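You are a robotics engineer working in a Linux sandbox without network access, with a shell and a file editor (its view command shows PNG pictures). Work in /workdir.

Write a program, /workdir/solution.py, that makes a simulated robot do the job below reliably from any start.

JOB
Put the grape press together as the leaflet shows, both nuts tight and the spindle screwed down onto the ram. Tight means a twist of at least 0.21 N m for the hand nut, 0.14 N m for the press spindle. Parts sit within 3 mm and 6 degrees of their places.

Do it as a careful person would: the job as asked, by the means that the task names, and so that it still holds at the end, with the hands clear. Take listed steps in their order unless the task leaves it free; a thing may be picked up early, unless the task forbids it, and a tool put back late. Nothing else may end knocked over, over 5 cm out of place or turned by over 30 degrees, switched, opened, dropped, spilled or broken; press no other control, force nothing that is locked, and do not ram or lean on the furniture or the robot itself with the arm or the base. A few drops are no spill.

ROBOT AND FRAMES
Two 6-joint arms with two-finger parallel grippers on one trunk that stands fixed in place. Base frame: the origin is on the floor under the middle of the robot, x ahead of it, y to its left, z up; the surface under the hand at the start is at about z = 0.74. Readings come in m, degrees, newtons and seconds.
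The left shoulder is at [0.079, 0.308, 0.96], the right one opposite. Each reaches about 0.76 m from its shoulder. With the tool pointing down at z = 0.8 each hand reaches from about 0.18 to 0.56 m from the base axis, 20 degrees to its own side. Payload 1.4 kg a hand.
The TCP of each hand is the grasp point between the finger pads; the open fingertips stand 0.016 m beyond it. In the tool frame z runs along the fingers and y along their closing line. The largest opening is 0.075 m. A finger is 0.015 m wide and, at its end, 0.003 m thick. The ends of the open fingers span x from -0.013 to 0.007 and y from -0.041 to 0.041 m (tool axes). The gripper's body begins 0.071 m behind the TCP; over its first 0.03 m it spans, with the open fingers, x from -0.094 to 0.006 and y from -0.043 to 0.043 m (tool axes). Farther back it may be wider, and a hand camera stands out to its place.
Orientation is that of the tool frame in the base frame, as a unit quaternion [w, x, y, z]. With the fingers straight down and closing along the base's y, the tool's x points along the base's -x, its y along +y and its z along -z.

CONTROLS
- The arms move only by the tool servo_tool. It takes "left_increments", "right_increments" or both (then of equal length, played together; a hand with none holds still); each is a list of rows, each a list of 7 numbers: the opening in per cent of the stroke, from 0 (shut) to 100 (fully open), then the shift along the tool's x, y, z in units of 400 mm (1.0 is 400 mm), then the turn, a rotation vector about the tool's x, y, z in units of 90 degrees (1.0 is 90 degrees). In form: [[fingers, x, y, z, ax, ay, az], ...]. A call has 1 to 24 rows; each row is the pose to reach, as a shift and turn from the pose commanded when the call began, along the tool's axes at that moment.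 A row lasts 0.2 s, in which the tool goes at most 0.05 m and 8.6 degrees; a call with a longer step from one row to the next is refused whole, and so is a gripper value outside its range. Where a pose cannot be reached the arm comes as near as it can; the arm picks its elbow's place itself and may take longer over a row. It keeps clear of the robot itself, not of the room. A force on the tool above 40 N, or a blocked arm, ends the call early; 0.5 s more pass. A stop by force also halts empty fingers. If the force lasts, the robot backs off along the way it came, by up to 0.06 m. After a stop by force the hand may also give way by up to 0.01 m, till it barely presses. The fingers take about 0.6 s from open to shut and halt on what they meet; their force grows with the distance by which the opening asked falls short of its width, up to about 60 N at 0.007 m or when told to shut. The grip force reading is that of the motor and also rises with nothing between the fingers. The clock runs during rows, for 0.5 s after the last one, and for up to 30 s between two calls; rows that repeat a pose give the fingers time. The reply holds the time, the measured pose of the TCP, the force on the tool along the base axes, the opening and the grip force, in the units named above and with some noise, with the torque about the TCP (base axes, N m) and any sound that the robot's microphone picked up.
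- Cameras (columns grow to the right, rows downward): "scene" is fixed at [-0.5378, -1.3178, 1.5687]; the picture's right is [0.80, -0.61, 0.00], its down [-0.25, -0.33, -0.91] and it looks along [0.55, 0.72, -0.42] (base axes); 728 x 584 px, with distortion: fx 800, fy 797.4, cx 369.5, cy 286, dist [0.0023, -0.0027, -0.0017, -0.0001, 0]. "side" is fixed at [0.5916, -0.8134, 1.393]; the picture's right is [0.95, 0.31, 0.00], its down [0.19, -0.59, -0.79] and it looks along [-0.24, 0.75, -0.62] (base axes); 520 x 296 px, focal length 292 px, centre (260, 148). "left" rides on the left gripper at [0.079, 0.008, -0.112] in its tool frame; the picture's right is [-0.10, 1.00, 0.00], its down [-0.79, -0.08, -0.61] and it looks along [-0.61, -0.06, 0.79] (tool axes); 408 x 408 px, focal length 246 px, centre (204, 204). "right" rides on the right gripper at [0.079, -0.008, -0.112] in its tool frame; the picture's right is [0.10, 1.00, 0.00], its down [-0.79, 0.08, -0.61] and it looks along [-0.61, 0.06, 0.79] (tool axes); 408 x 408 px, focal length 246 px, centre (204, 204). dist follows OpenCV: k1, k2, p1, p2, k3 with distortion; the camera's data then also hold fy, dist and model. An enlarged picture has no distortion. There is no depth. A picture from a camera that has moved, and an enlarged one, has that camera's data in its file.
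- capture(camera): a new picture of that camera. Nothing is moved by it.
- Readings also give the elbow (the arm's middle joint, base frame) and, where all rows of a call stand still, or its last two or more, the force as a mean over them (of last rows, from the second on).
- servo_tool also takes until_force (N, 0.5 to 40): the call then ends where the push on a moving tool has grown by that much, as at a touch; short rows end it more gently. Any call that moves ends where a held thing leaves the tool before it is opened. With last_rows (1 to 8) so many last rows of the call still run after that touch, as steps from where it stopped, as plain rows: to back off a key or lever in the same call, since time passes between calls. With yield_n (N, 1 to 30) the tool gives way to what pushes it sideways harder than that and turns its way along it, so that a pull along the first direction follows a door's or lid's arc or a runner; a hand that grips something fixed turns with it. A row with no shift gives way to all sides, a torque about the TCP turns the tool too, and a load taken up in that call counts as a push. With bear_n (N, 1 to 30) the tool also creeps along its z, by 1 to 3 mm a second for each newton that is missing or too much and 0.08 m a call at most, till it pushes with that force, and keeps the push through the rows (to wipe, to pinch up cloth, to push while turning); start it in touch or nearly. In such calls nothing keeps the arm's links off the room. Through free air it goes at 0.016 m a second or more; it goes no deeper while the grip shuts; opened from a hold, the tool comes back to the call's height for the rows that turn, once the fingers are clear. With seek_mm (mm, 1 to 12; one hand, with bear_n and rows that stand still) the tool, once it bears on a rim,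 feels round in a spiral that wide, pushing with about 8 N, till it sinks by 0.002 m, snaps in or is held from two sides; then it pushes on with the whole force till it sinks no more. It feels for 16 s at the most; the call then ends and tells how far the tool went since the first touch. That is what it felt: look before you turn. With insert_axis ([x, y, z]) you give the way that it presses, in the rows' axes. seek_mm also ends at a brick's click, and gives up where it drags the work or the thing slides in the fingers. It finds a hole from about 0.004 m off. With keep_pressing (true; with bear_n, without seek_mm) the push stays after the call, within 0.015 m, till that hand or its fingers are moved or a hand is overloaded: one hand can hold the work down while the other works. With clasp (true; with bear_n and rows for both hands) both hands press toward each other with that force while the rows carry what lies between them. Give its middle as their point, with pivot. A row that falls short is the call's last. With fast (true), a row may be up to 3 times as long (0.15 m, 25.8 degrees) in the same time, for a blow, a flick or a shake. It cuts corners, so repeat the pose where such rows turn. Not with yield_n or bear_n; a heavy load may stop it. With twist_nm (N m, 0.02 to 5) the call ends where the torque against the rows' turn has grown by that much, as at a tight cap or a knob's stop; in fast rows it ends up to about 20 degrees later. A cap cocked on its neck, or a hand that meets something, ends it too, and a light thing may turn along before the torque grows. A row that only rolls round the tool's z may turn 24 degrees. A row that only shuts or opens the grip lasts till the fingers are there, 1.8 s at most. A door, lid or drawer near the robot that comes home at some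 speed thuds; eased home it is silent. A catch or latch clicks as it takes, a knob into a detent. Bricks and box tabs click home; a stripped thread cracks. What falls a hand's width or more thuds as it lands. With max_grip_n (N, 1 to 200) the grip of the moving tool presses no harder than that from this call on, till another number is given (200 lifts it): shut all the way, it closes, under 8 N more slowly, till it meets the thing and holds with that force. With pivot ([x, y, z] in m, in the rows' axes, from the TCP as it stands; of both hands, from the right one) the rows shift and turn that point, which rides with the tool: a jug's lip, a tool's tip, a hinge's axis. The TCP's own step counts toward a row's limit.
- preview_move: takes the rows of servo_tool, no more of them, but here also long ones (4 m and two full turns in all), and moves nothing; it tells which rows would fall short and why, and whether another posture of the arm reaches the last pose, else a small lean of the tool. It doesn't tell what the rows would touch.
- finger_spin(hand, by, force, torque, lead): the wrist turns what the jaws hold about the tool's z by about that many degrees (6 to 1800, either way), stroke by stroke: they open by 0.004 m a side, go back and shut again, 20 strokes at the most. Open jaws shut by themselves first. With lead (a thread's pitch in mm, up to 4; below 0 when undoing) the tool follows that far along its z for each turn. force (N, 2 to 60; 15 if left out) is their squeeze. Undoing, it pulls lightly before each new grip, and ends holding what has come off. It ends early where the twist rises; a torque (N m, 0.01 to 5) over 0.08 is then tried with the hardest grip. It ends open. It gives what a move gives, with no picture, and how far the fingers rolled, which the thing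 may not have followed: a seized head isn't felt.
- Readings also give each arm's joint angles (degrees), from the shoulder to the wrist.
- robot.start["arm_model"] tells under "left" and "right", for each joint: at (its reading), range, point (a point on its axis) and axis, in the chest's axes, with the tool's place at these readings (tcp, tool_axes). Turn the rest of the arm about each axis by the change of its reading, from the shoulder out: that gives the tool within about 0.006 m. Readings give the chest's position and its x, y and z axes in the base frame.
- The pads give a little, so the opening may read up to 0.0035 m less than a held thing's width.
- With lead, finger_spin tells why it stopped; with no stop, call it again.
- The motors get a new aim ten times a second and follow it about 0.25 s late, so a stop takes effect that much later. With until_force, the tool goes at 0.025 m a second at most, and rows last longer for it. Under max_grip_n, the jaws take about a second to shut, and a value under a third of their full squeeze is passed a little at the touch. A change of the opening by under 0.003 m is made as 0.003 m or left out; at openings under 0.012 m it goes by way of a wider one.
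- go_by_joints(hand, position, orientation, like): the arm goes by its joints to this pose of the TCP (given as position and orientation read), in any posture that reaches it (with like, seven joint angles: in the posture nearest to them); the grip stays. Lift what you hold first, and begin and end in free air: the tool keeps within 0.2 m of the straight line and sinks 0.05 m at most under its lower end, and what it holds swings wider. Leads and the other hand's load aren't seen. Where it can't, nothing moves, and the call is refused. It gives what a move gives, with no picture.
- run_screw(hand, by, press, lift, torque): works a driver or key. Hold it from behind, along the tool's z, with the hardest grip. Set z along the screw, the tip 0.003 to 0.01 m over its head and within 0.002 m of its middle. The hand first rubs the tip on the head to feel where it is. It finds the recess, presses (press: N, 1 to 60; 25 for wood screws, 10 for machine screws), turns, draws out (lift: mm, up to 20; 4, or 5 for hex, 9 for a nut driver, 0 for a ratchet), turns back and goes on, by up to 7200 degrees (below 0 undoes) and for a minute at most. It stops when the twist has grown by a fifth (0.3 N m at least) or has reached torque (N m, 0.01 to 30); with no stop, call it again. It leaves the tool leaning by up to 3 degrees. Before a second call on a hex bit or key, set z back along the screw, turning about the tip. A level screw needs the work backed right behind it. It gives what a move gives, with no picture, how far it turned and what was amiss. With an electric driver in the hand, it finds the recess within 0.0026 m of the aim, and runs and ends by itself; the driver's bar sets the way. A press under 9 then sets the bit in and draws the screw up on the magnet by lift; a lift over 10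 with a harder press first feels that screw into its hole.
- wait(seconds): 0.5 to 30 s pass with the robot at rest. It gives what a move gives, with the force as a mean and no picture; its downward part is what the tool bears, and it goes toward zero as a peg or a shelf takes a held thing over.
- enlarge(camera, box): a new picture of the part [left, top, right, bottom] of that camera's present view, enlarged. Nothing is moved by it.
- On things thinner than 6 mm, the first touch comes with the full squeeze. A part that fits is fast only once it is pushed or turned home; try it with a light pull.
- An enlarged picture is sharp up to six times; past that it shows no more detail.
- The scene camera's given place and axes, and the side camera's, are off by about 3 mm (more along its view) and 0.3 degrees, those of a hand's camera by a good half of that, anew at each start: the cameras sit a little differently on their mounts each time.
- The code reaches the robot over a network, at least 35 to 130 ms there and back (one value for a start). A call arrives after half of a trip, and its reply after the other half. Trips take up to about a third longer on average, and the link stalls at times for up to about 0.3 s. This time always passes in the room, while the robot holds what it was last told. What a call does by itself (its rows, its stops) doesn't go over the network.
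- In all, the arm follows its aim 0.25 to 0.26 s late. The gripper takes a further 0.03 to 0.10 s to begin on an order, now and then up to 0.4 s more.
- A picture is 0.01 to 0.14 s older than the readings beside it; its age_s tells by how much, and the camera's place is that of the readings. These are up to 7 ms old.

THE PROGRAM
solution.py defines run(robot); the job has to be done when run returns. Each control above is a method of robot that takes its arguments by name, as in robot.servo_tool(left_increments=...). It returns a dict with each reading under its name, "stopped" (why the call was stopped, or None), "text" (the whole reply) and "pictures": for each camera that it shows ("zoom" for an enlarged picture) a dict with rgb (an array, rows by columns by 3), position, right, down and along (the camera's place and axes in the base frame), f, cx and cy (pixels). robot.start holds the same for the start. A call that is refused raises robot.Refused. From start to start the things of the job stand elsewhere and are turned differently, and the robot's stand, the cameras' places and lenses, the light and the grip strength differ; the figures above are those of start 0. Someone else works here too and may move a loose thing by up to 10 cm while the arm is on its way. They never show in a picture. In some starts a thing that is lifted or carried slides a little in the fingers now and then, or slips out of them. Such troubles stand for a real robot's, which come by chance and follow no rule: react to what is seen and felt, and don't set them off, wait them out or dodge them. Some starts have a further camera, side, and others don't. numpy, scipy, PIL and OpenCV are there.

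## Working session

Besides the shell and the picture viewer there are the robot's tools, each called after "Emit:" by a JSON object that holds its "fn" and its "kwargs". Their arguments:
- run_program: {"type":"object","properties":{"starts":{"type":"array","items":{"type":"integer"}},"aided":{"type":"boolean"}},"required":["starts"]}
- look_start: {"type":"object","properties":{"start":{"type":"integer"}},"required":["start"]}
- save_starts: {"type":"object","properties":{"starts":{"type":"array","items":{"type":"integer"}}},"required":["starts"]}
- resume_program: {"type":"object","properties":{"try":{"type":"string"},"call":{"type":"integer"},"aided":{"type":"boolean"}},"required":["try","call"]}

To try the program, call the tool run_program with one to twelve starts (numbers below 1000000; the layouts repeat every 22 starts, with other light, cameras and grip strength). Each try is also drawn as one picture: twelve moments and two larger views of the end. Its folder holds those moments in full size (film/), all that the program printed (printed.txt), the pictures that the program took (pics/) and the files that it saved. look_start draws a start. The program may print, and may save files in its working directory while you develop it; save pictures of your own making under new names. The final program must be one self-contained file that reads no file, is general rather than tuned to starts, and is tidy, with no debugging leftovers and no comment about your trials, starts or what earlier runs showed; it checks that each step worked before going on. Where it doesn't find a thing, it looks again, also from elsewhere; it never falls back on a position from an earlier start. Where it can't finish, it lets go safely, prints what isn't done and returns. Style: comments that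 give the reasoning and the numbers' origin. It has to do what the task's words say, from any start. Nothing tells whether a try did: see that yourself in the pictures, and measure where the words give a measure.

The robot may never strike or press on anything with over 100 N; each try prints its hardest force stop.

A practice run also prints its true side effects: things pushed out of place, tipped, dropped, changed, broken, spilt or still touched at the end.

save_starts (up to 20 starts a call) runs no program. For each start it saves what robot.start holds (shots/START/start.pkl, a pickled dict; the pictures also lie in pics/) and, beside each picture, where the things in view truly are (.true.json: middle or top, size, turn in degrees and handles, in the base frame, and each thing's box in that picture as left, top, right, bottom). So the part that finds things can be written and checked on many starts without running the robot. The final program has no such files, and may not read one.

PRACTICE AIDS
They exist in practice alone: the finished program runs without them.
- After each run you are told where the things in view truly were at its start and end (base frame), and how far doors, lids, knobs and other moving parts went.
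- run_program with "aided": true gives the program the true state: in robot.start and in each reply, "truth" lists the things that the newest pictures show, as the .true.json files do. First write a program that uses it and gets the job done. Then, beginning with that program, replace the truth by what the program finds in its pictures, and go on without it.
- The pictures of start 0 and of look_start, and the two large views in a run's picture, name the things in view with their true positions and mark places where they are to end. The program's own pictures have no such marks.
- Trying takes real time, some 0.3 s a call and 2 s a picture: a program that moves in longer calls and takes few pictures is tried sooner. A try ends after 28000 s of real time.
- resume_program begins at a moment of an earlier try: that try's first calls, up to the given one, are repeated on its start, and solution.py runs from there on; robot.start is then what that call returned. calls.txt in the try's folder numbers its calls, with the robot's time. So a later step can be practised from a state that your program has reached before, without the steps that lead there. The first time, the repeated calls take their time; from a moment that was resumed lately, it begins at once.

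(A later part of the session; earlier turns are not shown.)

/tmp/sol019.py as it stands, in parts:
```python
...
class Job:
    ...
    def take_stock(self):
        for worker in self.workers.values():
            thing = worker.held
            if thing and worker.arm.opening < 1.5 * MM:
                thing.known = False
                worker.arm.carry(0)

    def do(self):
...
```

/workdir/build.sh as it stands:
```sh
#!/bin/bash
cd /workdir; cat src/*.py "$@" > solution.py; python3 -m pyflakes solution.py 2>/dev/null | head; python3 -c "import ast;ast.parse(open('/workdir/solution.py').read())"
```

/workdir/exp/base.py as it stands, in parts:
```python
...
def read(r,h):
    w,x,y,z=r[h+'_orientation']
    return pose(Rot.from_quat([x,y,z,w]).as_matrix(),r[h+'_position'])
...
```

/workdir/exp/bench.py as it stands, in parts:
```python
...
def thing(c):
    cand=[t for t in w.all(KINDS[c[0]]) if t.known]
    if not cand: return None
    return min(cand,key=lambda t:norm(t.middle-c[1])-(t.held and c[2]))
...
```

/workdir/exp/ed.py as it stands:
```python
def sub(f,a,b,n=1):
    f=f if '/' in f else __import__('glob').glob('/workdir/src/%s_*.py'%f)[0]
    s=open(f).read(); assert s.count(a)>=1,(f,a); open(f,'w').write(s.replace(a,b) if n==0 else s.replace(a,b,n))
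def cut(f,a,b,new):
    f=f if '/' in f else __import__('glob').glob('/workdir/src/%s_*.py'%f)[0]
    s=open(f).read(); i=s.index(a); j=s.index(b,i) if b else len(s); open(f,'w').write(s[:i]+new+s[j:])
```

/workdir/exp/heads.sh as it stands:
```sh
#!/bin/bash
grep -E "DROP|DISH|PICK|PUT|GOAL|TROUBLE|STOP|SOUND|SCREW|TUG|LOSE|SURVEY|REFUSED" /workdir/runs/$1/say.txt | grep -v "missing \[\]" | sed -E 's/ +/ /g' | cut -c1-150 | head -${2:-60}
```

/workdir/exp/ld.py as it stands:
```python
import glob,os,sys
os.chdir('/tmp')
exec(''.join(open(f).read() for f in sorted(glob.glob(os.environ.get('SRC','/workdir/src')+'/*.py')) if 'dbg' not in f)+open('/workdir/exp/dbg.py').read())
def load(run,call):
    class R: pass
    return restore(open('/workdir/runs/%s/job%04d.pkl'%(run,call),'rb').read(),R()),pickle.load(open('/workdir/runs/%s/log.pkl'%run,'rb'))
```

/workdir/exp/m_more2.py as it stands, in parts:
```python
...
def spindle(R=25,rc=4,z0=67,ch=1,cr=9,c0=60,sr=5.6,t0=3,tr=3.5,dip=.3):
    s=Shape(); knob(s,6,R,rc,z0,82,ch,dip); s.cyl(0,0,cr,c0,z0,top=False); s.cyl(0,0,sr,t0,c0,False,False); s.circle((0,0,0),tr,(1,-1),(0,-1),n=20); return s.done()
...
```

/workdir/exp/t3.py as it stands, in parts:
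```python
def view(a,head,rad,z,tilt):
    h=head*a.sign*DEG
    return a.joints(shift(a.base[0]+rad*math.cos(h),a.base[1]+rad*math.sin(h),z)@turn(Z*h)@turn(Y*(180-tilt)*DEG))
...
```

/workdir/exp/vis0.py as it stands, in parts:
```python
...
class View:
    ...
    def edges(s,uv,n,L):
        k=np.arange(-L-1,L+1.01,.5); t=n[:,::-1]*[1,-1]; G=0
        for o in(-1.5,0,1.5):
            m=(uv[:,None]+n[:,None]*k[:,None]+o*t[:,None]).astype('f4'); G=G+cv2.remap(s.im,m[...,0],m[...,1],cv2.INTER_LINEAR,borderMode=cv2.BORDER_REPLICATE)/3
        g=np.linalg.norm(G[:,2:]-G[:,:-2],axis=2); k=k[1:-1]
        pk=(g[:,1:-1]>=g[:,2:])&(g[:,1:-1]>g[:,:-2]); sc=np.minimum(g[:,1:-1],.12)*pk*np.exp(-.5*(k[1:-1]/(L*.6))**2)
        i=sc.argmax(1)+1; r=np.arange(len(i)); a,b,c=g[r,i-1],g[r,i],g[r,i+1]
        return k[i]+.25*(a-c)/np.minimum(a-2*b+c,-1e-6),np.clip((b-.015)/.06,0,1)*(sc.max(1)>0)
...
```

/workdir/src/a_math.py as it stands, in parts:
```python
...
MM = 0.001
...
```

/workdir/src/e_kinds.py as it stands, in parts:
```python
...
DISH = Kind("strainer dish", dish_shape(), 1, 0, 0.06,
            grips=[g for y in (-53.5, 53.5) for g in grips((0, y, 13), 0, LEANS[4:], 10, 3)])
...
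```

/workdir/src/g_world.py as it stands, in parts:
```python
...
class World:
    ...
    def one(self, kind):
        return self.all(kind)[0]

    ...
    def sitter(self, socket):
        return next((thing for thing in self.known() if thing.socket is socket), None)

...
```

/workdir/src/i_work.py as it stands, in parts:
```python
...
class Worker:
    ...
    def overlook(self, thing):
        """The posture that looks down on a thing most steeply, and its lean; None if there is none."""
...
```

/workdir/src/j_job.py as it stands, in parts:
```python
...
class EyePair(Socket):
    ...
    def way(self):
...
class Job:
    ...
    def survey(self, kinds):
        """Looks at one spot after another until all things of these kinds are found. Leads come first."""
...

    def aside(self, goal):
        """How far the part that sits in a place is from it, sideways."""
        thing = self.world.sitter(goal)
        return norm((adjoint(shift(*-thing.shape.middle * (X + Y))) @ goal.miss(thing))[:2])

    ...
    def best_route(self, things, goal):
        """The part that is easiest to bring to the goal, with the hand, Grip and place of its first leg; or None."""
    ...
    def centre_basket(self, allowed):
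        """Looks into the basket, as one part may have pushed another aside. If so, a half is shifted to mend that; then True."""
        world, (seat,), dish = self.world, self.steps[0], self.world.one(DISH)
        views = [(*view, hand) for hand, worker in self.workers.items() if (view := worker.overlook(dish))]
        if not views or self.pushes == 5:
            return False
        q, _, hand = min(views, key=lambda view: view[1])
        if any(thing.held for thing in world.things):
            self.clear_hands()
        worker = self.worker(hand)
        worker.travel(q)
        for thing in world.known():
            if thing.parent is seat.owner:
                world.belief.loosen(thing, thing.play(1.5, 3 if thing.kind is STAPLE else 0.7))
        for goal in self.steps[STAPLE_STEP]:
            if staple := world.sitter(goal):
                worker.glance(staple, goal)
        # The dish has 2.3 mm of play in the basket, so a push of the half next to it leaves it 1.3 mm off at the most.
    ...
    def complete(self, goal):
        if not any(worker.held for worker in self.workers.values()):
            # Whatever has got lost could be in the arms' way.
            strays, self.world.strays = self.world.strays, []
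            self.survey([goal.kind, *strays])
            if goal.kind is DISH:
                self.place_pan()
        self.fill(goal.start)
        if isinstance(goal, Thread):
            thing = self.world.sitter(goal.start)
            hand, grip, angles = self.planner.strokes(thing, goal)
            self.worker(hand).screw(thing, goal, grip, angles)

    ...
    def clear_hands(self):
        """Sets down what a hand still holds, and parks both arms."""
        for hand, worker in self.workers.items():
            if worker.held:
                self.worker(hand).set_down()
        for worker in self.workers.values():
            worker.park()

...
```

```bash
cd /workdir; export OMP_NUM_THREADS=1 OPENBLAS_NUM_THREADS=1; python3 - <<'E'
exec(open('exp/ed.py').read())
sub('j','''        q, _, hand = min(views, key=lambda view: view[1])
        if any(thing.held for thing in world.things):
            self.clear_hands()
''','''        q, _, hand = min(views, key=lambda view: view[1])
''')
sub('j','''        world, (seat,), dish = self.world, self.steps[0], self.world.one(DISH)
''','''        world, (seat,), dish = self.world, self.steps[0], self.world.one(DISH)
        if any(thing.held for thing in world.things):
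            self.clear_hands()
        self.take_stock()
''')
sub('j','''            # Whatever has got lost could be in the arms' way.
            strays, self.world.strays = self.world.strays, []
            self.survey([goal.kind, *strays])
''','''            self.take_stock(goal.kind)
''')
sub('j','''    def aside(self, goal):''','''    def take_stock(self, *kinds):
        """Looks for things of these kinds and for whatever has got lost, which could be in the arms' way."""
        strays, self.world.strays = self.world.strays, []
        self.survey([*kinds, *strays])

    def aside(self, goal):''')
E
head -30 src/a_math.py; ./build.sh exp/dbg.py; ls runs/040_start78 | grep -v "^ov\|^job"; python3 - <<'E'
exec(open('/workdir/exp/ld.py').read())
job,L=load('040_start78',404); w=job.world
print([ (v is not None and v[1]) for v in (wk.overlook(w.one(DISH)) for wk in job.workers.values())], [round(job.aside(g)/MM,1) for s in job.steps[:4] for g in s])
for g in job.steps[1]+job.steps[2]:
    r=job.best_route([w.sitter(g)],g); print(g.kind.name,r and (r[1].arm.side,r[2].cost,r[3] is g))
E
```

```text
import collections
import contextlib
import itertools
import math
from functools import cached_property
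from typing import NamedTuple

import cv2
import numpy as np
from numpy.lib.stride_tricks import sliding_window_view
from scipy.optimize import least_squares
from scipy.sparse.csgraph import shortest_path
from scipy.spatial import KDTree

# ---------------------------------------------------------------------------
# Poses: 4 x 4 matrices, metres and radians unless a name says otherwise
# ---------------------------------------------------------------------------
MM = 0.001
DEG = math.pi / 180
X, Y, Z = np.eye(3)


def unit(v):
    v = np.asarray(v, float)
    return v / np.maximum(np.linalg.norm(v, axis=-1, keepdims=True), 1e-12)


def norm(v):
    return float(np.linalg.norm(v))

calls.txt
events.pkl
film
film.png
log.pkl
pics
printed.txt
say.txt
solution.py
[0, 40] [0.5, 0.5, 3.0, 2.0, 1.5, 0.7]
basket half ('right', 1.0666666666666667, True)
basket half ('left', 0.3333333333333333, True)
staple ('left', 0.0, True)
staple ('left', 0.0, True)
```

```bash
cd /workdir; python3 - <<'E'
p='src/a_math.py'; s=open(p).read()
head='''"""Puts the grape press together in the leaflet's order, and tightens its nuts and its spindle.

The hand cameras find each part by fitting a model of its shape to the picture's edges. One filter keeps
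track of the parts and of the arms' own errors. A planner picks hand, grip and way, changing grips on the
table where no single one will do. Each part is lined up by sight, lowered in small steps and measured
where it ends; one that has been moved, has slipped or has fallen is looked for and taken again.
"""
'''
open(p,'w').write(head+s)
E
./build.sh exp/dbg.py
```

```text
(no output)
```

Emit:
{"fn": "run_program", "kwargs": {"starts": [80,81,82,83,84,85,88,89,100,94,112,95], "aided": true}}

```text
start 80: the program ran to its end; ended at 1838 s after 982 calls; force stops 0; side effects: none; picture: runs/041_start80/film.png
truly, at the start (base frame, m): press pan middle [0.427, -0.103, 0.825], turned -1.0 degrees; strainer dish middle [0.37, 0.15, 0.748], turned 110.0 degrees; basket half middle [0.639, 0.151, 0.782], turned -177.0 degrees; basket half middle [0.659, 0.356, 0.782], turned -102.0 degrees; brass staple middle [0.461, -0.471, 0.759], turned -134.0 degrees; spacer tube middle [0.367, 0.306, 0.812], turned -114.0 degrees; brass staple middle [0.286, -0.24, 0.759], turned 161.0 degrees; spacer tube middle [0.431, 0.277, 0.812], turned -114.0 degrees; press ram middle [0.452, -0.3, 0.79], turned -175.0 degrees; crossbar middle [0.357, -0.376, 0.751], turned -92.0 degrees; hand nut middle [0.684, -0.344, 0.749], turned -8.0 degrees; hand nut middle [0.65, -0.534, 0.749], turned 92.0 degrees; press spindle middle [0.67, -0.06, 0.757], turned -16.0 degrees; spacer holder middle [0.399, 0.292, 0.765], turned -114.0 degrees
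truly, at the end (base frame, m): press pan middle [0.427, -0.103, 0.825], turned -1.0 degrees; strainer dish middle [0.429, -0.087, 0.761], turned 102.0 degrees; basket half middle [0.415, -0.116, 0.795], turned -118.0 degrees; basket half middle [0.445, -0.059, 0.795], turned 61.0 degrees; brass staple middle [0.425, -0.167, 0.78], turned 0.0 degrees; spacer tube middle [0.367, 0.306, 0.812], turned -114.0 degrees; brass staple middle [0.496, -0.124, 0.828], turned -117.0 degrees; spacer tube middle [0.431, 0.277, 0.812], turned -114.0 degrees; press ram middle [0.43, -0.085, 0.806], turned -17.0 degrees; crossbar middle [0.357, -0.376, 0.751], turned -92.0 degrees; hand nut middle [0.684, -0.344, 0.749], turned -8.0 degrees; hand nut middle [0.65, -0.534, 0.749], turned 92.0 degrees; press spindle middle [0.67, -0.06, 0.757], turned -16.0 degrees; spacer holder middle [0.399, 0.292, 0.765], turned -114.0 degrees
T597 the right arm was stopped: stopped (right hand): the held thing left the tool; the commanded pose is now the measured one
T608 the staple isn't seen where it should be
T634 the staple isn't seen where it should be
T645 something has been moved
T692 the staple isn't seen where it should be
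T753 the staple doesn't go down into its place
T789 the staple doesn't go down into its place
T826 the staple isn't seen where it should be
T843 something holds the right arm up
T854 something holds the right arm up
T953 the staple isn't seen where it should be
T963 the staple isn't seen where it should be
T973 something has been moved
T980 the staple isn't seen where it should be
Not done: basket half, staple, ram, spacer tube, spacer tube, crossbar, nut, nut, spindle; the staple isn't seen where it should be.
296 MB calls 982 real 3133 cpu 880 sim 1838

start 81: the program ran to its end; ended at 2391 s after 1380 calls; force stops 0; side effects: none; picture: runs/041_start81/film.png
truly, at the start (base frame, m): press pan middle [0.257, 0.35, 0.825], turned -140.0 degrees; strainer dish middle [0.092, 0.502, 0.748], turned 132.0 degrees; basket half middle [0.26, 0.639, 0.782], turned -77.0 degrees; basket half middle [0.171, 0.814, 0.782], turned 0.0 degrees; brass staple middle [0.494, 0.108, 0.759], turned -39.0 degrees; spacer tube middle [-0.079, 0.566, 0.812], turned -21.0 degrees; brass staple middle [0.559, 0.114, 0.759], turned -87.0 degrees; spacer tube middle [-0.053, 0.631, 0.812], turned -21.0 degrees; press ram middle [0.445, 0.217, 0.79], turned 138.0 degrees; crossbar middle [0.364, 0.107, 0.751], turned -69.0 degrees; hand nut middle [0.574, 0.05, 0.749], turned -38.0 degrees; hand nut middle [0.552, 0.422, 0.749], turned -125.0 degrees; press spindle middle [0.404, 0.527, 0.757], turned 96.0 degrees; spacer holder middle [-0.066, 0.599, 0.765], turned -21.0 degrees; press leaflet middle [0.525, 0.68, 0.873], turned -41.0 degrees
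truly, at the end (base frame, m): press pan middle [0.276, 0.353, 0.825], turned -145.0 degrees; strainer dish middle [0.284, 0.342, 0.761], turned -48.0 degrees; basket half middle [0.311, 0.359, 0.795], turned 35.0 degrees; basket half middle [0.257, 0.323, 0.795], turned -145.0 degrees; brass staple middle [0.326, 0.279, 0.828], turned 35.0 degrees; spacer tube middle [0.202, 0.284, 0.809], turned -137.0 degrees; brass staple middle [0.241, 0.403, 0.828], turned 35.0 degrees; spacer tube middle [0.366, 0.397, 0.809], turned -152.0 degrees; press ram middle [0.285, 0.341, 0.806], turned 116.0 degrees; crossbar middle [0.283, 0.341, 0.877], turned 35.0 degrees; hand nut middle [0.201, 0.284, 0.897], turned -35.0 degrees; hand nut middle [0.366, 0.398, 0.897], turned 30.0 degrees; press spindle middle [0.283, 0.341, 0.897], turned 24.0 degrees; spacer holder middle [-0.066, 0.599, 0.765], turned -21.0 degrees
T170 the left arm was stopped: stopped in row 1 (left hand): the arm was blocked; the commanded pose is now the measured one
T177 the pan isn't seen where it should be
The press is put together, with the nuts and the spindle tight.
308 MB calls 1380 real 3518 cpu 483 sim 2391

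start 82: the program ran to its end; ended at 2094 s after 1241 calls; force stops 0; side effects: none; picture: runs/041_start82/film.png
truly, at the start (base frame, m): press pan middle [0.473, 0.052, 0.825], turned -11.0 degrees; strainer dish middle [0.273, 0.288, 0.748], turned -103.0 degrees; basket half middle [0.474, 0.242, 0.782], turned 81.0 degrees; basket half middle [0.458, 0.448, 0.782], turned -146.0 degrees; brass staple middle [0.345, -0.439, 0.759], turned 25.0 degrees; spacer tube middle [0.237, 0.438, 0.812], turned -101.0 degrees; brass staple middle [0.225, -0.326, 0.759], turned 14.0 degrees; spacer tube middle [0.305, 0.424, 0.812], turned -101.0 degrees; press ram middle [0.374, -0.164, 0.79], turned 100.0 degrees; crossbar middle [0.219, -0.117, 0.751], turned 100.0 degrees; hand nut middle [0.615, -0.132, 0.749], turned 146.0 degrees; hand nut middle [0.401, -0.347, 0.749], turned -108.0 degrees; press spindle middle [0.322, -0.336, 0.757], turned 42.0 degrees; spacer holder middle [0.271, 0.431, 0.765], turned -101.0 degrees; press parts holder middle [0.495, -0.22, 0.76], turned -90.0 degrees
truly, at the end (base frame, m): press pan middle [0.473, 0.052, 0.825], turned -11.0 degrees; strainer dish middle [0.476, 0.065, 0.761], turned 51.0 degrees; basket half middle [0.507, 0.06, 0.795], turned -11.0 degrees; basket half middle [0.443, 0.073, 0.795], turned 169.0 degrees; brass staple middle [0.49, 0.14, 0.828], turned 168.0 degrees; spacer tube middle [0.573, 0.047, 0.809], turned -113.0 degrees; brass staple middle [0.46, -0.009, 0.828], turned 169.0 degrees; spacer tube middle [0.377, 0.086, 0.809], turned -157.0 degrees; press ram middle [0.475, 0.066, 0.806], turned 118.0 degrees; crossbar middle [0.475, 0.067, 0.877], turned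 -11.0 degrees; hand nut middle [0.377, 0.085, 0.897], turned 137.0 degrees; hand nut middle [0.573, 0.046, 0.897], turned 1.0 degrees; press spindle middle [0.475, 0.067, 0.897], turned 8.0 degrees; spacer holder middle [0.271, 0.431, 0.765], turned -101.0 degrees
T185 the basket half isn't seen where it should be
T594 something holds the right arm up
The press is put together, with the nuts and the spindle tight.
278 MB calls 1241 real 3384 cpu 449 sim 2094

start 83: the program ran to its end; ended at 1860 s after 1120 calls; force stops 0; side effects: none; picture: runs/041_start83/film.png
truly, at the start (base frame, m): press pan middle [0.37, 0.149, 0.825], turned -86.0 degrees; strainer dish middle [0.276, 0.421, 0.748], turned 107.0 degrees; basket half middle [0.478, 0.369, 0.782], turned 98.0 degrees; basket half middle [0.46, 0.462, 0.782], turned 90.0 degrees; brass staple middle [0.589, -0.033, 0.759], turned 44.0 degrees; spacer tube middle [0.365, 0.572, 0.812], turned -106.0 degrees; brass staple middle [0.2, -0.109, 0.759], turned 93.0 degrees; spacer tube middle [0.432, 0.552, 0.812], turned -106.0 degrees; press ram middle [0.346, -0.114, 0.79], turned -86.0 degrees; crossbar middle [0.366, -0.334, 0.751], turned 85.0 degrees; hand nut middle [0.453, -0.313, 0.749], turned 160.0 degrees; hand nut middle [0.71, -0.149, 0.749], turned 69.0 degrees; press spindle middle [0.254, -0.09, 0.757], turned 46.0 degrees; press parts holder middle [0.495, -0.12, 0.76], turned -90.0 degrees; press leaflet middle [0.734, 0.175, 0.873], turned -91.0 degrees; spacer holder middle [0.398, 0.562, 0.765], turned -106.0 degrees
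truly, at the end (base frame, m): press pan middle [0.37, 0.149, 0.825], turned -86.0 degrees; strainer dish middle [0.384, 0.151, 0.761], turned -152.0 degrees; basket half middle [0.386, 0.118, 0.795], turned -86.0 degrees; basket half middle [0.381, 0.184, 0.795], turned 94.0 degrees; brass staple middle [0.459, 0.156, 0.828], turned 93.0 degrees; spacer tube middle [0.378, 0.25, 0.809], turned -166.0 degrees; brass staple middle [0.307, 0.145, 0.828], turned 94.0 degrees; spacer tube middle [0.391, 0.05, 0.809], turned -134.0 degrees; press ram middle [0.384, 0.151, 0.806], turned -59.0 degrees; crossbar middle [0.383, 0.15, 0.877], turned 94.0 degrees; hand nut middle [0.391, 0.05, 0.897], turned -169.0 degrees; hand nut middle [0.377, 0.25, 0.897], turned 73.0 degrees; press spindle middle [0.383, 0.15, 0.897], turned 26.0 degrees; spacer holder middle [0.398, 0.562, 0.765], turned -106.0 degrees
T359 the left arm was stopped: stopped in row 6 (left hand): the held thing left the tool; the commanded pose is now the measured one
T533 something holds the right arm up
The press is put together, with the nuts and the spindle tight.
322 MB calls 1120 real 2943 cpu 280 sim 1860

start 84: the program ran to its end; ended at 1809 s after 1099 calls; force stops 0; side effects: none; picture: runs/041_start84/film.png
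truly, at the start (base frame, m): press pan middle [0.412, 0.06, 0.825], turned -160.0 degrees; strainer dish middle [0.277, 0.296, 0.748], turned -177.0 degrees; basket half middle [0.476, 0.255, 0.782], turned 91.0 degrees; basket half middle [0.464, 0.363, 0.782], turned 97.0 degrees; brass staple middle [0.586, -0.324, 0.759], turned 147.0 degrees; spacer tube middle [0.381, 0.492, 0.812], turned -96.0 degrees; brass staple middle [0.221, -0.168, 0.759], turned 143.0 degrees; spacer tube middle [0.451, 0.484, 0.812], turned -96.0 degrees; press ram middle [0.363, -0.169, 0.79], turned 163.0 degrees; crossbar middle [0.236, -0.379, 0.751], turned -94.0 degrees; hand nut middle [0.358, -0.273, 0.749], turned 60.0 degrees; hand nut middle [0.338, -0.359, 0.749], turned 63.0 degrees; press spindle middle [0.419, -0.478, 0.757], turned 31.0 degrees; spacer holder middle [0.416, 0.488, 0.765], turned -96.0 degrees; press parts holder middle [0.495, -0.22, 0.76], turned -90.0 degrees
truly, at the end (base frame, m): press pan middle [0.412, 0.061, 0.825], turned -160.0 degrees; strainer dish middle [0.416, 0.048, 0.761], turned -155.0 degrees; basket half middle [0.386, 0.037, 0.795], turned -160.0 degrees; basket half middle [0.448, 0.059, 0.795], turned 20.0 degrees; brass staple middle [0.391, 0.119, 0.828], turned -160.0 degrees; spacer tube middle [0.511, 0.082, 0.809], turned 162.0 degrees; brass staple middle [0.444, -0.024, 0.828], turned 19.0 degrees; spacer tube middle [0.323, 0.014, 0.809], turned -153.0 degrees; press ram middle [0.417, 0.048, 0.806], turned -162.0 degrees; crossbar middle [0.417, 0.047, 0.877], turned -160.0 degrees; hand nut middle [0.511, 0.081, 0.897], turned 15.0 degrees; hand nut middle [0.323, 0.014, 0.897], turned -84.0 degrees; press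 spindle middle [0.417, 0.047, 0.897], turned 51.0 degrees; spacer holder middle [0.416, 0.487, 0.765], turned -96.0 degrees
The press is put together, with the nuts and the spindle tight.
281 MB calls 1099 real 2948 cpu 256 sim 1809

start 85: the program ran to its end; ended at 1920 s after 1167 calls; force stops 0; side effects: none; picture: runs/041_start85/film.png
truly, at the start (base frame, m): press pan middle [0.478, -0.02, 0.825], turned -92.0 degrees; strainer dish middle [0.315, 0.231, 0.748], turned -119.0 degrees; basket half middle [0.51, 0.187, 0.782], turned 88.0 degrees; basket half middle [0.66, 0.342, 0.782], turned 171.0 degrees; brass staple middle [0.565, -0.416, 0.759], turned 0.0 degrees; spacer tube middle [0.334, 0.416, 0.812], turned -105.0 degrees; brass staple middle [0.313, -0.124, 0.759], turned 139.0 degrees; spacer tube middle [0.401, 0.397, 0.812], turned -105.0 degrees; press ram middle [0.323, -0.234, 0.79], turned -146.0 degrees; crossbar middle [0.339, -0.457, 0.751], turned -77.0 degrees; hand nut middle [0.458, -0.39, 0.749], turned -150.0 degrees; hand nut middle [0.55, -0.462, 0.749], turned -58.0 degrees; press spindle middle [0.502, -0.304, 0.756], turned -2.0 degrees; spacer holder middle [0.367, 0.407, 0.765], turned -105.0 degrees; press parts holder middle [0.547, -0.289, 0.76], turned -89.0 degrees; press leaflet middle [0.77, -0.113, 0.873], turned -79.0 degrees
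truly, at the end (base frame, m): press pan middle [0.478, -0.02, 0.825], turned -92.0 degrees; strainer dish middle [0.492, -0.019, 0.761], turned 99.0 degrees; basket half middle [0.492, 0.012, 0.795], turned 88.0 degrees; basket half middle [0.491, -0.053, 0.795], turned -92.0 degrees; brass staple middle [0.414, -0.018, 0.828], turned 89.0 degrees; spacer tube middle [0.488, -0.12, 0.809], turned 176.0 degrees; brass staple middle [0.567, -0.022, 0.828], turned 88.0 degrees; spacer tube middle [0.495, 0.079, 0.809], turned -146.0 degrees; press ram middle [0.491, -0.02, 0.806], turned -134.0 degrees; crossbar middle [0.491, -0.02, 0.877], turned 89.0 degrees; hand nut middle [0.494, 0.08, 0.897], turned -166.0 degrees; hand nut middle [0.489, -0.12, 0.897], turned -12.0 degrees; press spindle middle [0.491, -0.02, 0.897], turned -51.0 degrees; spacer holder middle [0.367, 0.407, 0.765], turned -105.0 degrees
T624 the nut isn't seen where it should be
The press is put together, with the nuts and the spindle tight.
268 MB calls 1167 real 3076 cpu 364 sim 1920

start 88: the program ran to its end; ended at 1725 s after 1081 calls; force stops 0; side effects: none; picture: runs/041_start88/film.png
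truly, at the start (base frame, m): press pan middle [0.465, 0.045, 0.825], turned -95.0 degrees; strainer dish middle [0.306, 0.262, 0.748], turned 113.0 degrees; basket half middle [0.606, 0.268, 0.782], turned 91.0 degrees; basket half middle [0.525, 0.382, 0.782], turned -82.0 degrees; brass staple middle [0.595, -0.315, 0.759], turned 69.0 degrees; spacer tube middle [0.31, 0.405, 0.812], turned -91.0 degrees; brass staple middle [0.5, -0.406, 0.759], turned -59.0 degrees; spacer tube middle [0.38, 0.404, 0.812], turned -91.0 degrees; press ram middle [0.425, -0.258, 0.79], turned -30.0 degrees; crossbar middle [0.26, -0.173, 0.751], turned 88.0 degrees; hand nut middle [0.432, -0.363, 0.749], turned -130.0 degrees; hand nut middle [0.32, -0.278, 0.749], turned -118.0 degrees; press spindle middle [0.426, -0.438, 0.757], turned 75.0 degrees; spacer holder middle [0.345, 0.405, 0.765], turned -91.0 degrees; press parts holder middle [0.545, -0.22, 0.76], turned -90.0 degrees
truly, at the end (base frame, m): press pan middle [0.465, 0.045, 0.825], turned -94.0 degrees; strainer dish middle [0.478, 0.043, 0.761], turned -28.0 degrees; basket half middle [0.48, 0.076, 0.795], turned 86.0 degrees; basket half middle [0.476, 0.012, 0.795], turned -94.0 degrees; brass staple middle [0.403, 0.05, 0.828], turned 85.0 degrees; spacer tube middle [0.471, -0.057, 0.809], turned -149.0 degrees; brass staple middle [0.555, 0.038, 0.828], turned -93.0 degrees; spacer tube middle [0.487, 0.143, 0.809], turned -131.0 degrees; press ram middle [0.478, 0.043, 0.806], turned -3.0 degrees; crossbar middle [0.478, 0.045, 0.877], turned 86.0 degrees; hand nut middle [0.471, -0.056, 0.897], turned -68.0 degrees; hand nut middle [0.486, 0.143, 0.897], turned -104.0 degrees; press spindle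 middle [0.478, 0.045, 0.897], turned 15.0 degrees; spacer holder middle [0.345, 0.405, 0.765], turned -91.0 degrees
The press is put together, with the nuts and the spindle tight.
255 MB calls 1081 real 2619 cpu 198 sim 1725

start 89: the program ran to its end; ended at 1914 s after 1115 calls; force stops 0; side effects: none; picture: runs/041_start89/film.png
truly, at the start (base frame, m): press pan middle [0.413, 0.193, 0.825], turned -80.0 degrees; strainer dish middle [0.3, 0.421, 0.748], turned -88.0 degrees; basket half middle [0.476, 0.407, 0.782], turned 89.0 degrees; basket half middle [0.525, 0.531, 0.782], turned -124.0 degrees; brass staple middle [0.418, -0.121, 0.759], turned 179.0 degrees; spacer tube middle [0.286, 0.615, 0.812], turned -112.0 degrees; brass staple middle [0.232, -0.048, 0.759], turned -56.0 degrees; spacer tube middle [0.351, 0.589, 0.812], turned -112.0 degrees; press ram middle [0.363, -0.043, 0.79], turned 86.0 degrees; crossbar middle [0.418, -0.293, 0.751], turned 107.0 degrees; hand nut middle [0.62, -0.066, 0.749], turned 60.0 degrees; hand nut middle [0.655, 0.079, 0.749], turned -88.0 degrees; press spindle middle [0.559, -0.228, 0.757], turned 77.0 degrees; spacer holder middle [0.319, 0.602, 0.765], turned -112.0 degrees; press parts holder middle [0.545, -0.07, 0.76], turned -90.0 degrees
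truly, at the end (base frame, m): press pan middle [0.413, 0.193, 0.825], turned -80.0 degrees; strainer dish middle [0.427, 0.196, 0.761], turned 8.0 degrees; basket half middle [0.42, 0.227, 0.795], turned 100.0 degrees; basket half middle [0.431, 0.164, 0.795], turned -80.0 degrees; brass staple middle [0.351, 0.182, 0.828], turned -82.0 degrees; spacer tube middle [0.444, 0.098, 0.809], turned -148.0 degrees; brass staple middle [0.5, 0.209, 0.828], turned 99.0 degrees; spacer tube middle [0.409, 0.294, 0.809], turned -163.0 degrees; press ram middle [0.426, 0.195, 0.806], turned 65.0 degrees; crossbar middle [0.425, 0.196, 0.877], turned 100.0 degrees; hand nut middle [0.444, 0.097, 0.897], turned 102.0 degrees; hand nut middle [0.409, 0.294, 0.897], turned -84.0 degrees; press spindle middle [0.425, 0.196, 0.897], turned 115.0 degrees; spacer holder middle [0.319, 0.602, 0.765], turned -112.0 degrees
T945 the spindle isn't seen where it should be
The press is put together, with the nuts and the spindle tight.
286 MB calls 1115 real 3037 cpu 310 sim 1914

start 100: the program ran to its end; ended at 3218 s after 1448 calls; force stops 2, the hardest at 48 N; side effects: none; picture: runs/041_start100/film.png
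truly, at the start (base frame, m): press pan middle [0.41, 0.132, 0.825], turned 8.0 degrees; strainer dish middle [0.228, 0.376, 0.748], turned -171.0 degrees; basket half middle [0.431, 0.327, 0.782], turned 73.0 degrees; basket half middle [0.466, 0.502, 0.782], turned -16.0 degrees; brass staple middle [0.306, -0.229, 0.759], turned 18.0 degrees; spacer tube middle [0.207, 0.546, 0.812], turned -70.0 degrees; brass staple middle [0.275, -0.199, 0.759], turned 179.0 degrees; spacer tube middle [0.273, 0.571, 0.812], turned -70.0 degrees; press ram middle [0.371, -0.342, 0.79], turned 178.0 degrees; crossbar middle [0.204, -0.186, 0.751], turned 98.0 degrees; hand nut middle [0.208, 0.123, 0.749], turned 71.0 degrees; hand nut middle [0.369, -0.169, 0.749], turned 158.0 degrees; press spindle middle [0.553, -0.106, 0.757], turned 113.0 degrees; press parts holder middle [0.445, -0.12, 0.76], turned -90.0 degrees; spacer holder middle [0.24, 0.559, 0.765], turned -70.0 degrees
truly, at the end (base frame, m): press pan middle [0.294, 0.152, 0.833], turned -6.0 degrees; strainer dish middle [0.292, 0.168, 0.77], turned 124.0 degrees; basket half middle [0.326, 0.163, 0.801], turned -9.0 degrees; basket half middle [0.26, 0.172, 0.806], turned 171.0 degrees; brass staple middle [0.284, 0.092, 0.836], turned -7.0 degrees; spacer tube middle [0.195, 0.176, 0.825], turned -162.0 degrees; brass staple middle [0.308, 0.241, 0.836], turned 172.0 degrees; spacer tube middle [0.393, 0.155, 0.81], turned -179.0 degrees; press ram middle [0.293, 0.169, 0.814], turned -142.0 degrees; crossbar middle [0.204, -0.186, 0.751], turned 98.0 degrees; hand nut middle [0.195, 0.143, 0.749], turned 59.0 degrees; hand nut middle [0.369, -0.169, 0.749], turned 158.0 degrees; press spindle middle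 [0.553, -0.106, 0.757], turned 113.0 degrees; press parts holder middle [0.445, -0.12, 0.76], turned -90.0 degrees
T593 something holds the left arm up
T596 the left arm was stopped: stopped in row 13 (left hand): the force on the tool passed its limit at 43 N (the readings are from after the stop); the commanded pose is now the measured one
T600 the left arm was stopped: stopped in row 8 (left hand): the force on the tool passed its limit at 48 N (the readings are from after the stop); the commanded pose is now the measured one
T608 something holds the left arm up
T724 no room for the hand at the spacer tube
T874 no spacer tube can be brought to its place
T1254 no spacer tube can be brought to its place
                                                        ^^^^^^^^^^^^^^^^^^^^^^^^^^^^^^^^^^^
KeyboardInterrupt: time cap

305 MB calls 1449 real 4808 cpu 1909 sim 3217

start 94: the program ran to its end; ended at 2011 s after 1219 calls; force stops 0; side effects: none; picture: runs/041_start94/film.png
truly, at the start (base frame, m): press pan middle [0.479, 0.235, 0.825], turned -86.0 degrees; strainer dish middle [0.307, 0.454, 0.748], turned 169.0 degrees; basket half middle [0.566, 0.623, 0.782], turned 127.0 degrees; basket half middle [0.547, 0.455, 0.782], turned 85.0 degrees; brass staple middle [0.373, -0.256, 0.759], turned -19.0 degrees; spacer tube middle [0.289, 0.565, 0.812], turned -88.0 degrees; brass staple middle [0.498, -0.237, 0.759], turned -116.0 degrees; spacer tube middle [0.359, 0.568, 0.812], turned -88.0 degrees; press ram middle [0.382, -0.017, 0.79], turned 81.0 degrees; crossbar middle [0.269, -0.09, 0.751], turned -86.0 degrees; hand nut middle [0.435, -0.155, 0.749], turned -55.0 degrees; hand nut middle [0.495, 0.023, 0.749],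 turned 30.0 degrees; press spindle middle [0.575, -0.209, 0.781], turned -126.0 degrees; spacer holder middle [0.324, 0.567, 0.765], turned -88.0 degrees; press parts holder middle [0.538, -0.12, 0.76], turned -91.0 degrees
truly, at the end (base frame, m): press pan middle [0.479, 0.235, 0.825], turned -86.0 degrees; strainer dish middle [0.492, 0.236, 0.761], turned 56.0 degrees; basket half middle [0.489, 0.268, 0.795], turned 95.0 degrees; basket half middle [0.494, 0.204, 0.795], turned -85.0 degrees; brass staple middle [0.567, 0.243, 0.828], turned -85.0 degrees; spacer tube middle [0.501, 0.137, 0.809], turned -128.0 degrees; brass staple middle [0.415, 0.23, 0.828], turned -86.0 degrees; spacer tube middle [0.485, 0.336, 0.809], turned -110.0 degrees; press ram middle [0.492, 0.237, 0.806], turned 71.0 degrees; crossbar middle [0.493, 0.237, 0.877], turned -86.0 degrees; hand nut middle [0.485, 0.336, 0.897], turned -34.0 degrees; hand nut middle [0.5, 0.137, 0.897], turned 6.0 degrees; press spindle middle [0.493, 0.237, 0.897], turned 88.0 degrees; spacer holder middle [0.324, 0.567, 0.765], turned -88.0 degrees
The press is put together, with the nuts and the spindle tight.
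295 MB calls 1219 real 3226 cpu 353 sim 2011

start 112: the program ran to its end; ended at 2337 s after 1692 calls; force stops 0; side effects: none; picture: runs/041_start112/film.png
truly, at the start (base frame, m): press pan middle [0.551, 0.171, 0.825], turned 174.0 degrees; strainer dish middle [0.402, 0.399, 0.748], turned 86.0 degrees; basket half middle [0.608, 0.452, 0.782], turned -78.0 degrees; basket half middle [0.661, 0.584, 0.782], turned 94.0 degrees; brass staple middle [0.702, -0.055, 0.759], turned -62.0 degrees; spacer tube middle [0.372, 0.582, 0.812], turned -111.0 degrees; brass staple middle [0.596, -0.228, 0.746], turned 170.0 degrees; spacer tube middle [0.437, 0.557, 0.812], turned -111.0 degrees; press ram middle [0.444, -0.02, 0.79], turned -171.0 degrees; crossbar middle [0.327, 0.0, 0.751], turned -100.0 degrees; hand nut middle [0.673, -0.044, 0.749], turned 150.0 degrees; hand nut middle [0.371, -0.207, 0.749], turned 53.0 degrees; press spindle middle [0.451, -0.245, 0.757], turned -140.0 degrees; spacer holder middle [0.404, 0.569, 0.765], turned -111.0 degrees; press parts holder middle [0.576, -0.089, 0.76], turned -82.0 degrees
truly, at the end (base frame, m): press pan middle [0.551, 0.171, 0.825], turned 175.0 degrees; strainer dish middle [0.55, 0.156, 0.761], turned -158.0 degrees; basket half middle [0.518, 0.159, 0.795], turned 174.0 degrees; basket half middle [0.582, 0.153, 0.795], turned -6.0 degrees; brass staple middle [0.542, 0.081, 0.828], turned -5.0 degrees; spacer tube middle [0.649, 0.148, 0.809], turned -177.0 degrees; brass staple middle [0.557, 0.232, 0.828], turned -5.0 degrees; spacer tube middle [0.451, 0.167, 0.809], turned -164.0 degrees; press ram middle [0.548, 0.157, 0.806], turned -147.0 degrees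; crossbar middle [0.55, 0.157, 0.877], turned -5.0 degrees; hand nut middle [0.45, 0.166, 0.897], turned 175.0 degrees; hand nut middle [0.649, 0.147, 0.897], turned 73.0 degrees; press spindle middle [0.55, 0.157, 0.897], turned 114.0 degrees; spacer holder middle [0.404, 0.569, 0.765], turned -111.0 degrees
T915 the nut doesn't go down into its place
T1498 the spindle isn't seen where it should be
The press is put together, with the nuts and the spindle tight.
267 MB calls 1692 real 3397 cpu 333 sim 2337

start 95: the program ran to its end; ended at 2238 s after 1291 calls; force stops 0; side effects: none; picture: runs/041_start95/film.png
truly, at the start (base frame, m): press pan middle [0.341, 0.064, 0.825], turned 9.0 degrees; strainer dish middle [0.274, 0.295, 0.748], turned -171.0 degrees; basket half middle [0.46, 0.282, 0.782], turned -112.0 degrees; basket half middle [0.274, 0.531, 0.782], turned -91.0 degrees; brass staple middle [0.537, -0.021, 0.759], turned 38.0 degrees; spacer tube middle [0.255, 0.416, 0.812], turned -97.0 degrees; brass staple middle [0.409, -0.343, 0.759], turned 150.0 degrees; spacer tube middle [0.324, 0.407, 0.812], turned -97.0 degrees; press ram middle [0.387, -0.181, 0.79], turned 106.0 degrees; crossbar middle [0.251, -0.251, 0.751], turned -71.0 degrees; hand nut middle [0.352, -0.391, 0.749], turned 44.0 degrees; hand nut middle [0.395, -0.464, 0.749], turned 103.0 degrees; press spindle middle [0.56, -0.283, 0.757], turned -130.0 degrees; spacer holder middle [0.289, 0.412, 0.765], turned -97.0 degrees; press parts holder middle [0.495, -0.22, 0.76], turned -90.0 degrees
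truly, at the end (base frame, m): press pan middle [0.341, 0.064, 0.825], turned 9.0 degrees; strainer dish middle [0.336, 0.08, 0.761], turned -46.0 degrees; basket half middle [0.306, 0.075, 0.795], turned -171.0 degrees; basket half middle [0.37, 0.083, 0.795], turned 8.0 degrees; brass staple middle [0.327, 0.154, 0.828], turned -171.0 degrees; spacer tube middle [0.24, 0.064, 0.809], turned -165.0 degrees; brass staple middle [0.35, 0.005, 0.828], turned -176.0 degrees; spacer tube middle [0.438, 0.094, 0.809], turned -165.0 degrees; press ram middle [0.338, 0.077, 0.806], turned -45.0 degrees; crossbar middle [0.339, 0.079, 0.877], turned 9.0 degrees; hand nut middle [0.24, 0.063, 0.897], turned -71.0 degrees; hand nut middle [0.438, 0.093, 0.897], turned 156.0 degrees; press spindle middle [0.339, 0.079, 0.897], turned 120.0 degrees; spacer holder middle [0.289, 0.412, 0.765], turned -97.0 degrees
T874 the nut isn't seen where it should be
T900 the nut lies the other way round
T918 no nut can be brought to its place
The press is put together, with the nuts and the spindle tight.
316 MB calls 1291 real 3434 cpu 520 sim 2238
```

```bash
cd /workdir; cp -r src old/src041; python3 exp/hist.py 041_start80 | head -40; exp/heads.sh 041_start80 | cut -c1-130 | awk '{n=substr($1,2)+0} n<760' | tail -42;  python3 exp/fin.py $(ls runs | grep ^041) | head -11
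```

```text
041_start80
  [106] dish -1.3 1.0 0
  [209] h+ -1.6 0.5 0
  [281] h- -0.9 0.4 1
  [354] st+ -2.6 -0.5 1
  [398] st- -0.9 0.5 0
  [459] ram -1.3 2.0 0
  [473] ram -2.2 -0.0 0
  [477] dish -4.2 -2.1 0 | h- -3.9 0.4 -1 | h+ -1.6 -1.5 0 | st+ -2.5 -2.5 0 | st- -2.9 -0.6 -1
  [486] ram -1.2 -4.0 0
  [504] ram -0.2 -1.0 0
  [531] h- -2.8 -0.6 -3 | h+ -1.6 -1.5 -2 | st+ 2.5 -3.4 4 | st- -5.9 -1.6 10
  [534] h- -1.8 -0.6 0 | st+ -0.6 -1.5 2 | st- -1.9 -0.5 8
  [573] st+ 0.4 -0.5 0
  [601] dish 0.7 2.0 0 | h- 20.6 -26.2 62 | h+ -15.2 30.3 62 | st+ -65.9 -37.6 65 | st- 69.4 42.7 64 | ram 2.7 4.0 0
  [934] st- -1.9 1.5 1 | st- 69.4 42.7 64
  [937] st- 0.1 1.5 1 | st- 69.4 42.7 64
  [945] st- -1.9 -0.5 1 | st- 69.4 42.7 64
  [949] st- -1.9 -0.5 1 | st- 69.4 42.7 64
[417] DISH False 0.2 1.2 0.7
[417] GOAL ram
[417] PICK right ram at [ 443.2 -301. 790.1] cost 0.0 t=579
[431] PUT right ram pan [414.4 -89. 756.8] t=600
[462] PICK right ram at [413.7 -87.2 806.9] cost 0.0 t=633
[473] PUT right ram pan [414.6 -89.1 756.9] t=657
[489] PICK right ram at [414.1 -92.7 807. ] cost 0.0 t=671
[500] PUT right ram pan [414.3 -88.2 756.9] t=683
[521] PICK right basket half at [377.8 -88.9 795.6] cost 0.3 t=704
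[531] PUT right basket half pan [414.5 -88.6 753. ] t=727
[547] DISH True 0.5 1.5 2.0
[555] DISH False 0.5 1.4 1.7
[555] GOAL staple
[555] PICK right staple at [416.1 -14.3 828.2] cost 0.1 t=749
[570] PUT right staple pan [415.3 -12.2 809. ] t=771
[582] GOAL staple
[582] PICK right staple at [ 413.6 -166.6 828.2] cost 0.0 t=779
[594] PUT right staple pan [ 414.2 -165. 809. ] t=800
[597] STOP stopped (right hand): the held thing left the tool; the commanded pose is now the measured one
[597] TROUBLE the right arm was stopped: stopped (right hand): the held thing left the tool; the commanded pose is now the measure
[599] LOSE staple [ 423.7 -156.7 832.5]
[600] SURVEY missing ['staple']
[600] GOAL staple
[604] PICK right staple at [380.9 5.7 763. ] cost 2.3 t=811
[607] LOSE staple [380.8 5.7 763. ]
[608] TROUBLE the staple isn't seen where it should be
[609] SURVEY missing ['staple']
[609] GOAL staple
[630] PICK right staple at [367.2 -6.5 769.8] cost 3.2 t=982
[633] LOSE staple [367.2 -6.5 769.8]
[634] TROUBLE the staple isn't seen where it should be
[635] SURVEY missing ['staple']
[635] GOAL staple
[640] PICK right staple at [363.2 -39.8 814.4] cost 3.6 t=1062
[645] TROUBLE something has been moved
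[646] GOAL staple
[646] PICK right staple at [354.4 -48.9 830.1] cost 1.5 t=1135
[666] PUT right staple pan [ 414. -165.4 809. ] t=1162
[692] LOSE staple [ 413.8 -166.1 828.6]
[692] TROUBLE the staple isn't seen where it should be
[693] SURVEY missing ['staple']
[693] GOAL staple
041_start112 dish 0.9 h+1 1.0 h-1 0.8 ram 1.7 st+1 0.6 st-1 1.0
041_start81 dish 0.8 h+1 0.2 h-1 1.0 ram 1.3 st+1 1.4 st-1 1.4
041_start82 dish 0.8 h+1 0.7 h-1 1.3 ram 0.6 st+1 0.7 st-1 0.7
041_start83 dish 1.0 h+1 0.4 h-1 1.8 ram 1.0 st+1 1.5 st-1 0.8
041_start84 dish 0.9 h+1 0.4 h-1 0.8 ram 0.4 st+1 1.4 st-1 0.7
041_start85 dish 1.3 h+1 0.4 h-1 0.6 ram 0.7 st+1 1.2 st-1 1.2
041_start88 dish 1.0 h+1 0.7 h-1 1.1 ram 1.0 st+1 0.0 st-1 0.8
041_start89 dish 0.7 h+1 1.4 h-1 1.0 ram 0.8 st+1 1.9 st-1 0.3
041_start94 dish 0.8 h+1 1.1 h-1 1.4 ram 1.0 st+1 2.3 st-1 1.6
041_start95 dish 3.6! h+1 1.0 h-1 2.2 ram 1.3 st+1 0.6 st-1 2.7!
bar 10 mean [-0.29 -0.21  0.29  0.  ] std [0.54 0.88 0.24 0.  ]
```

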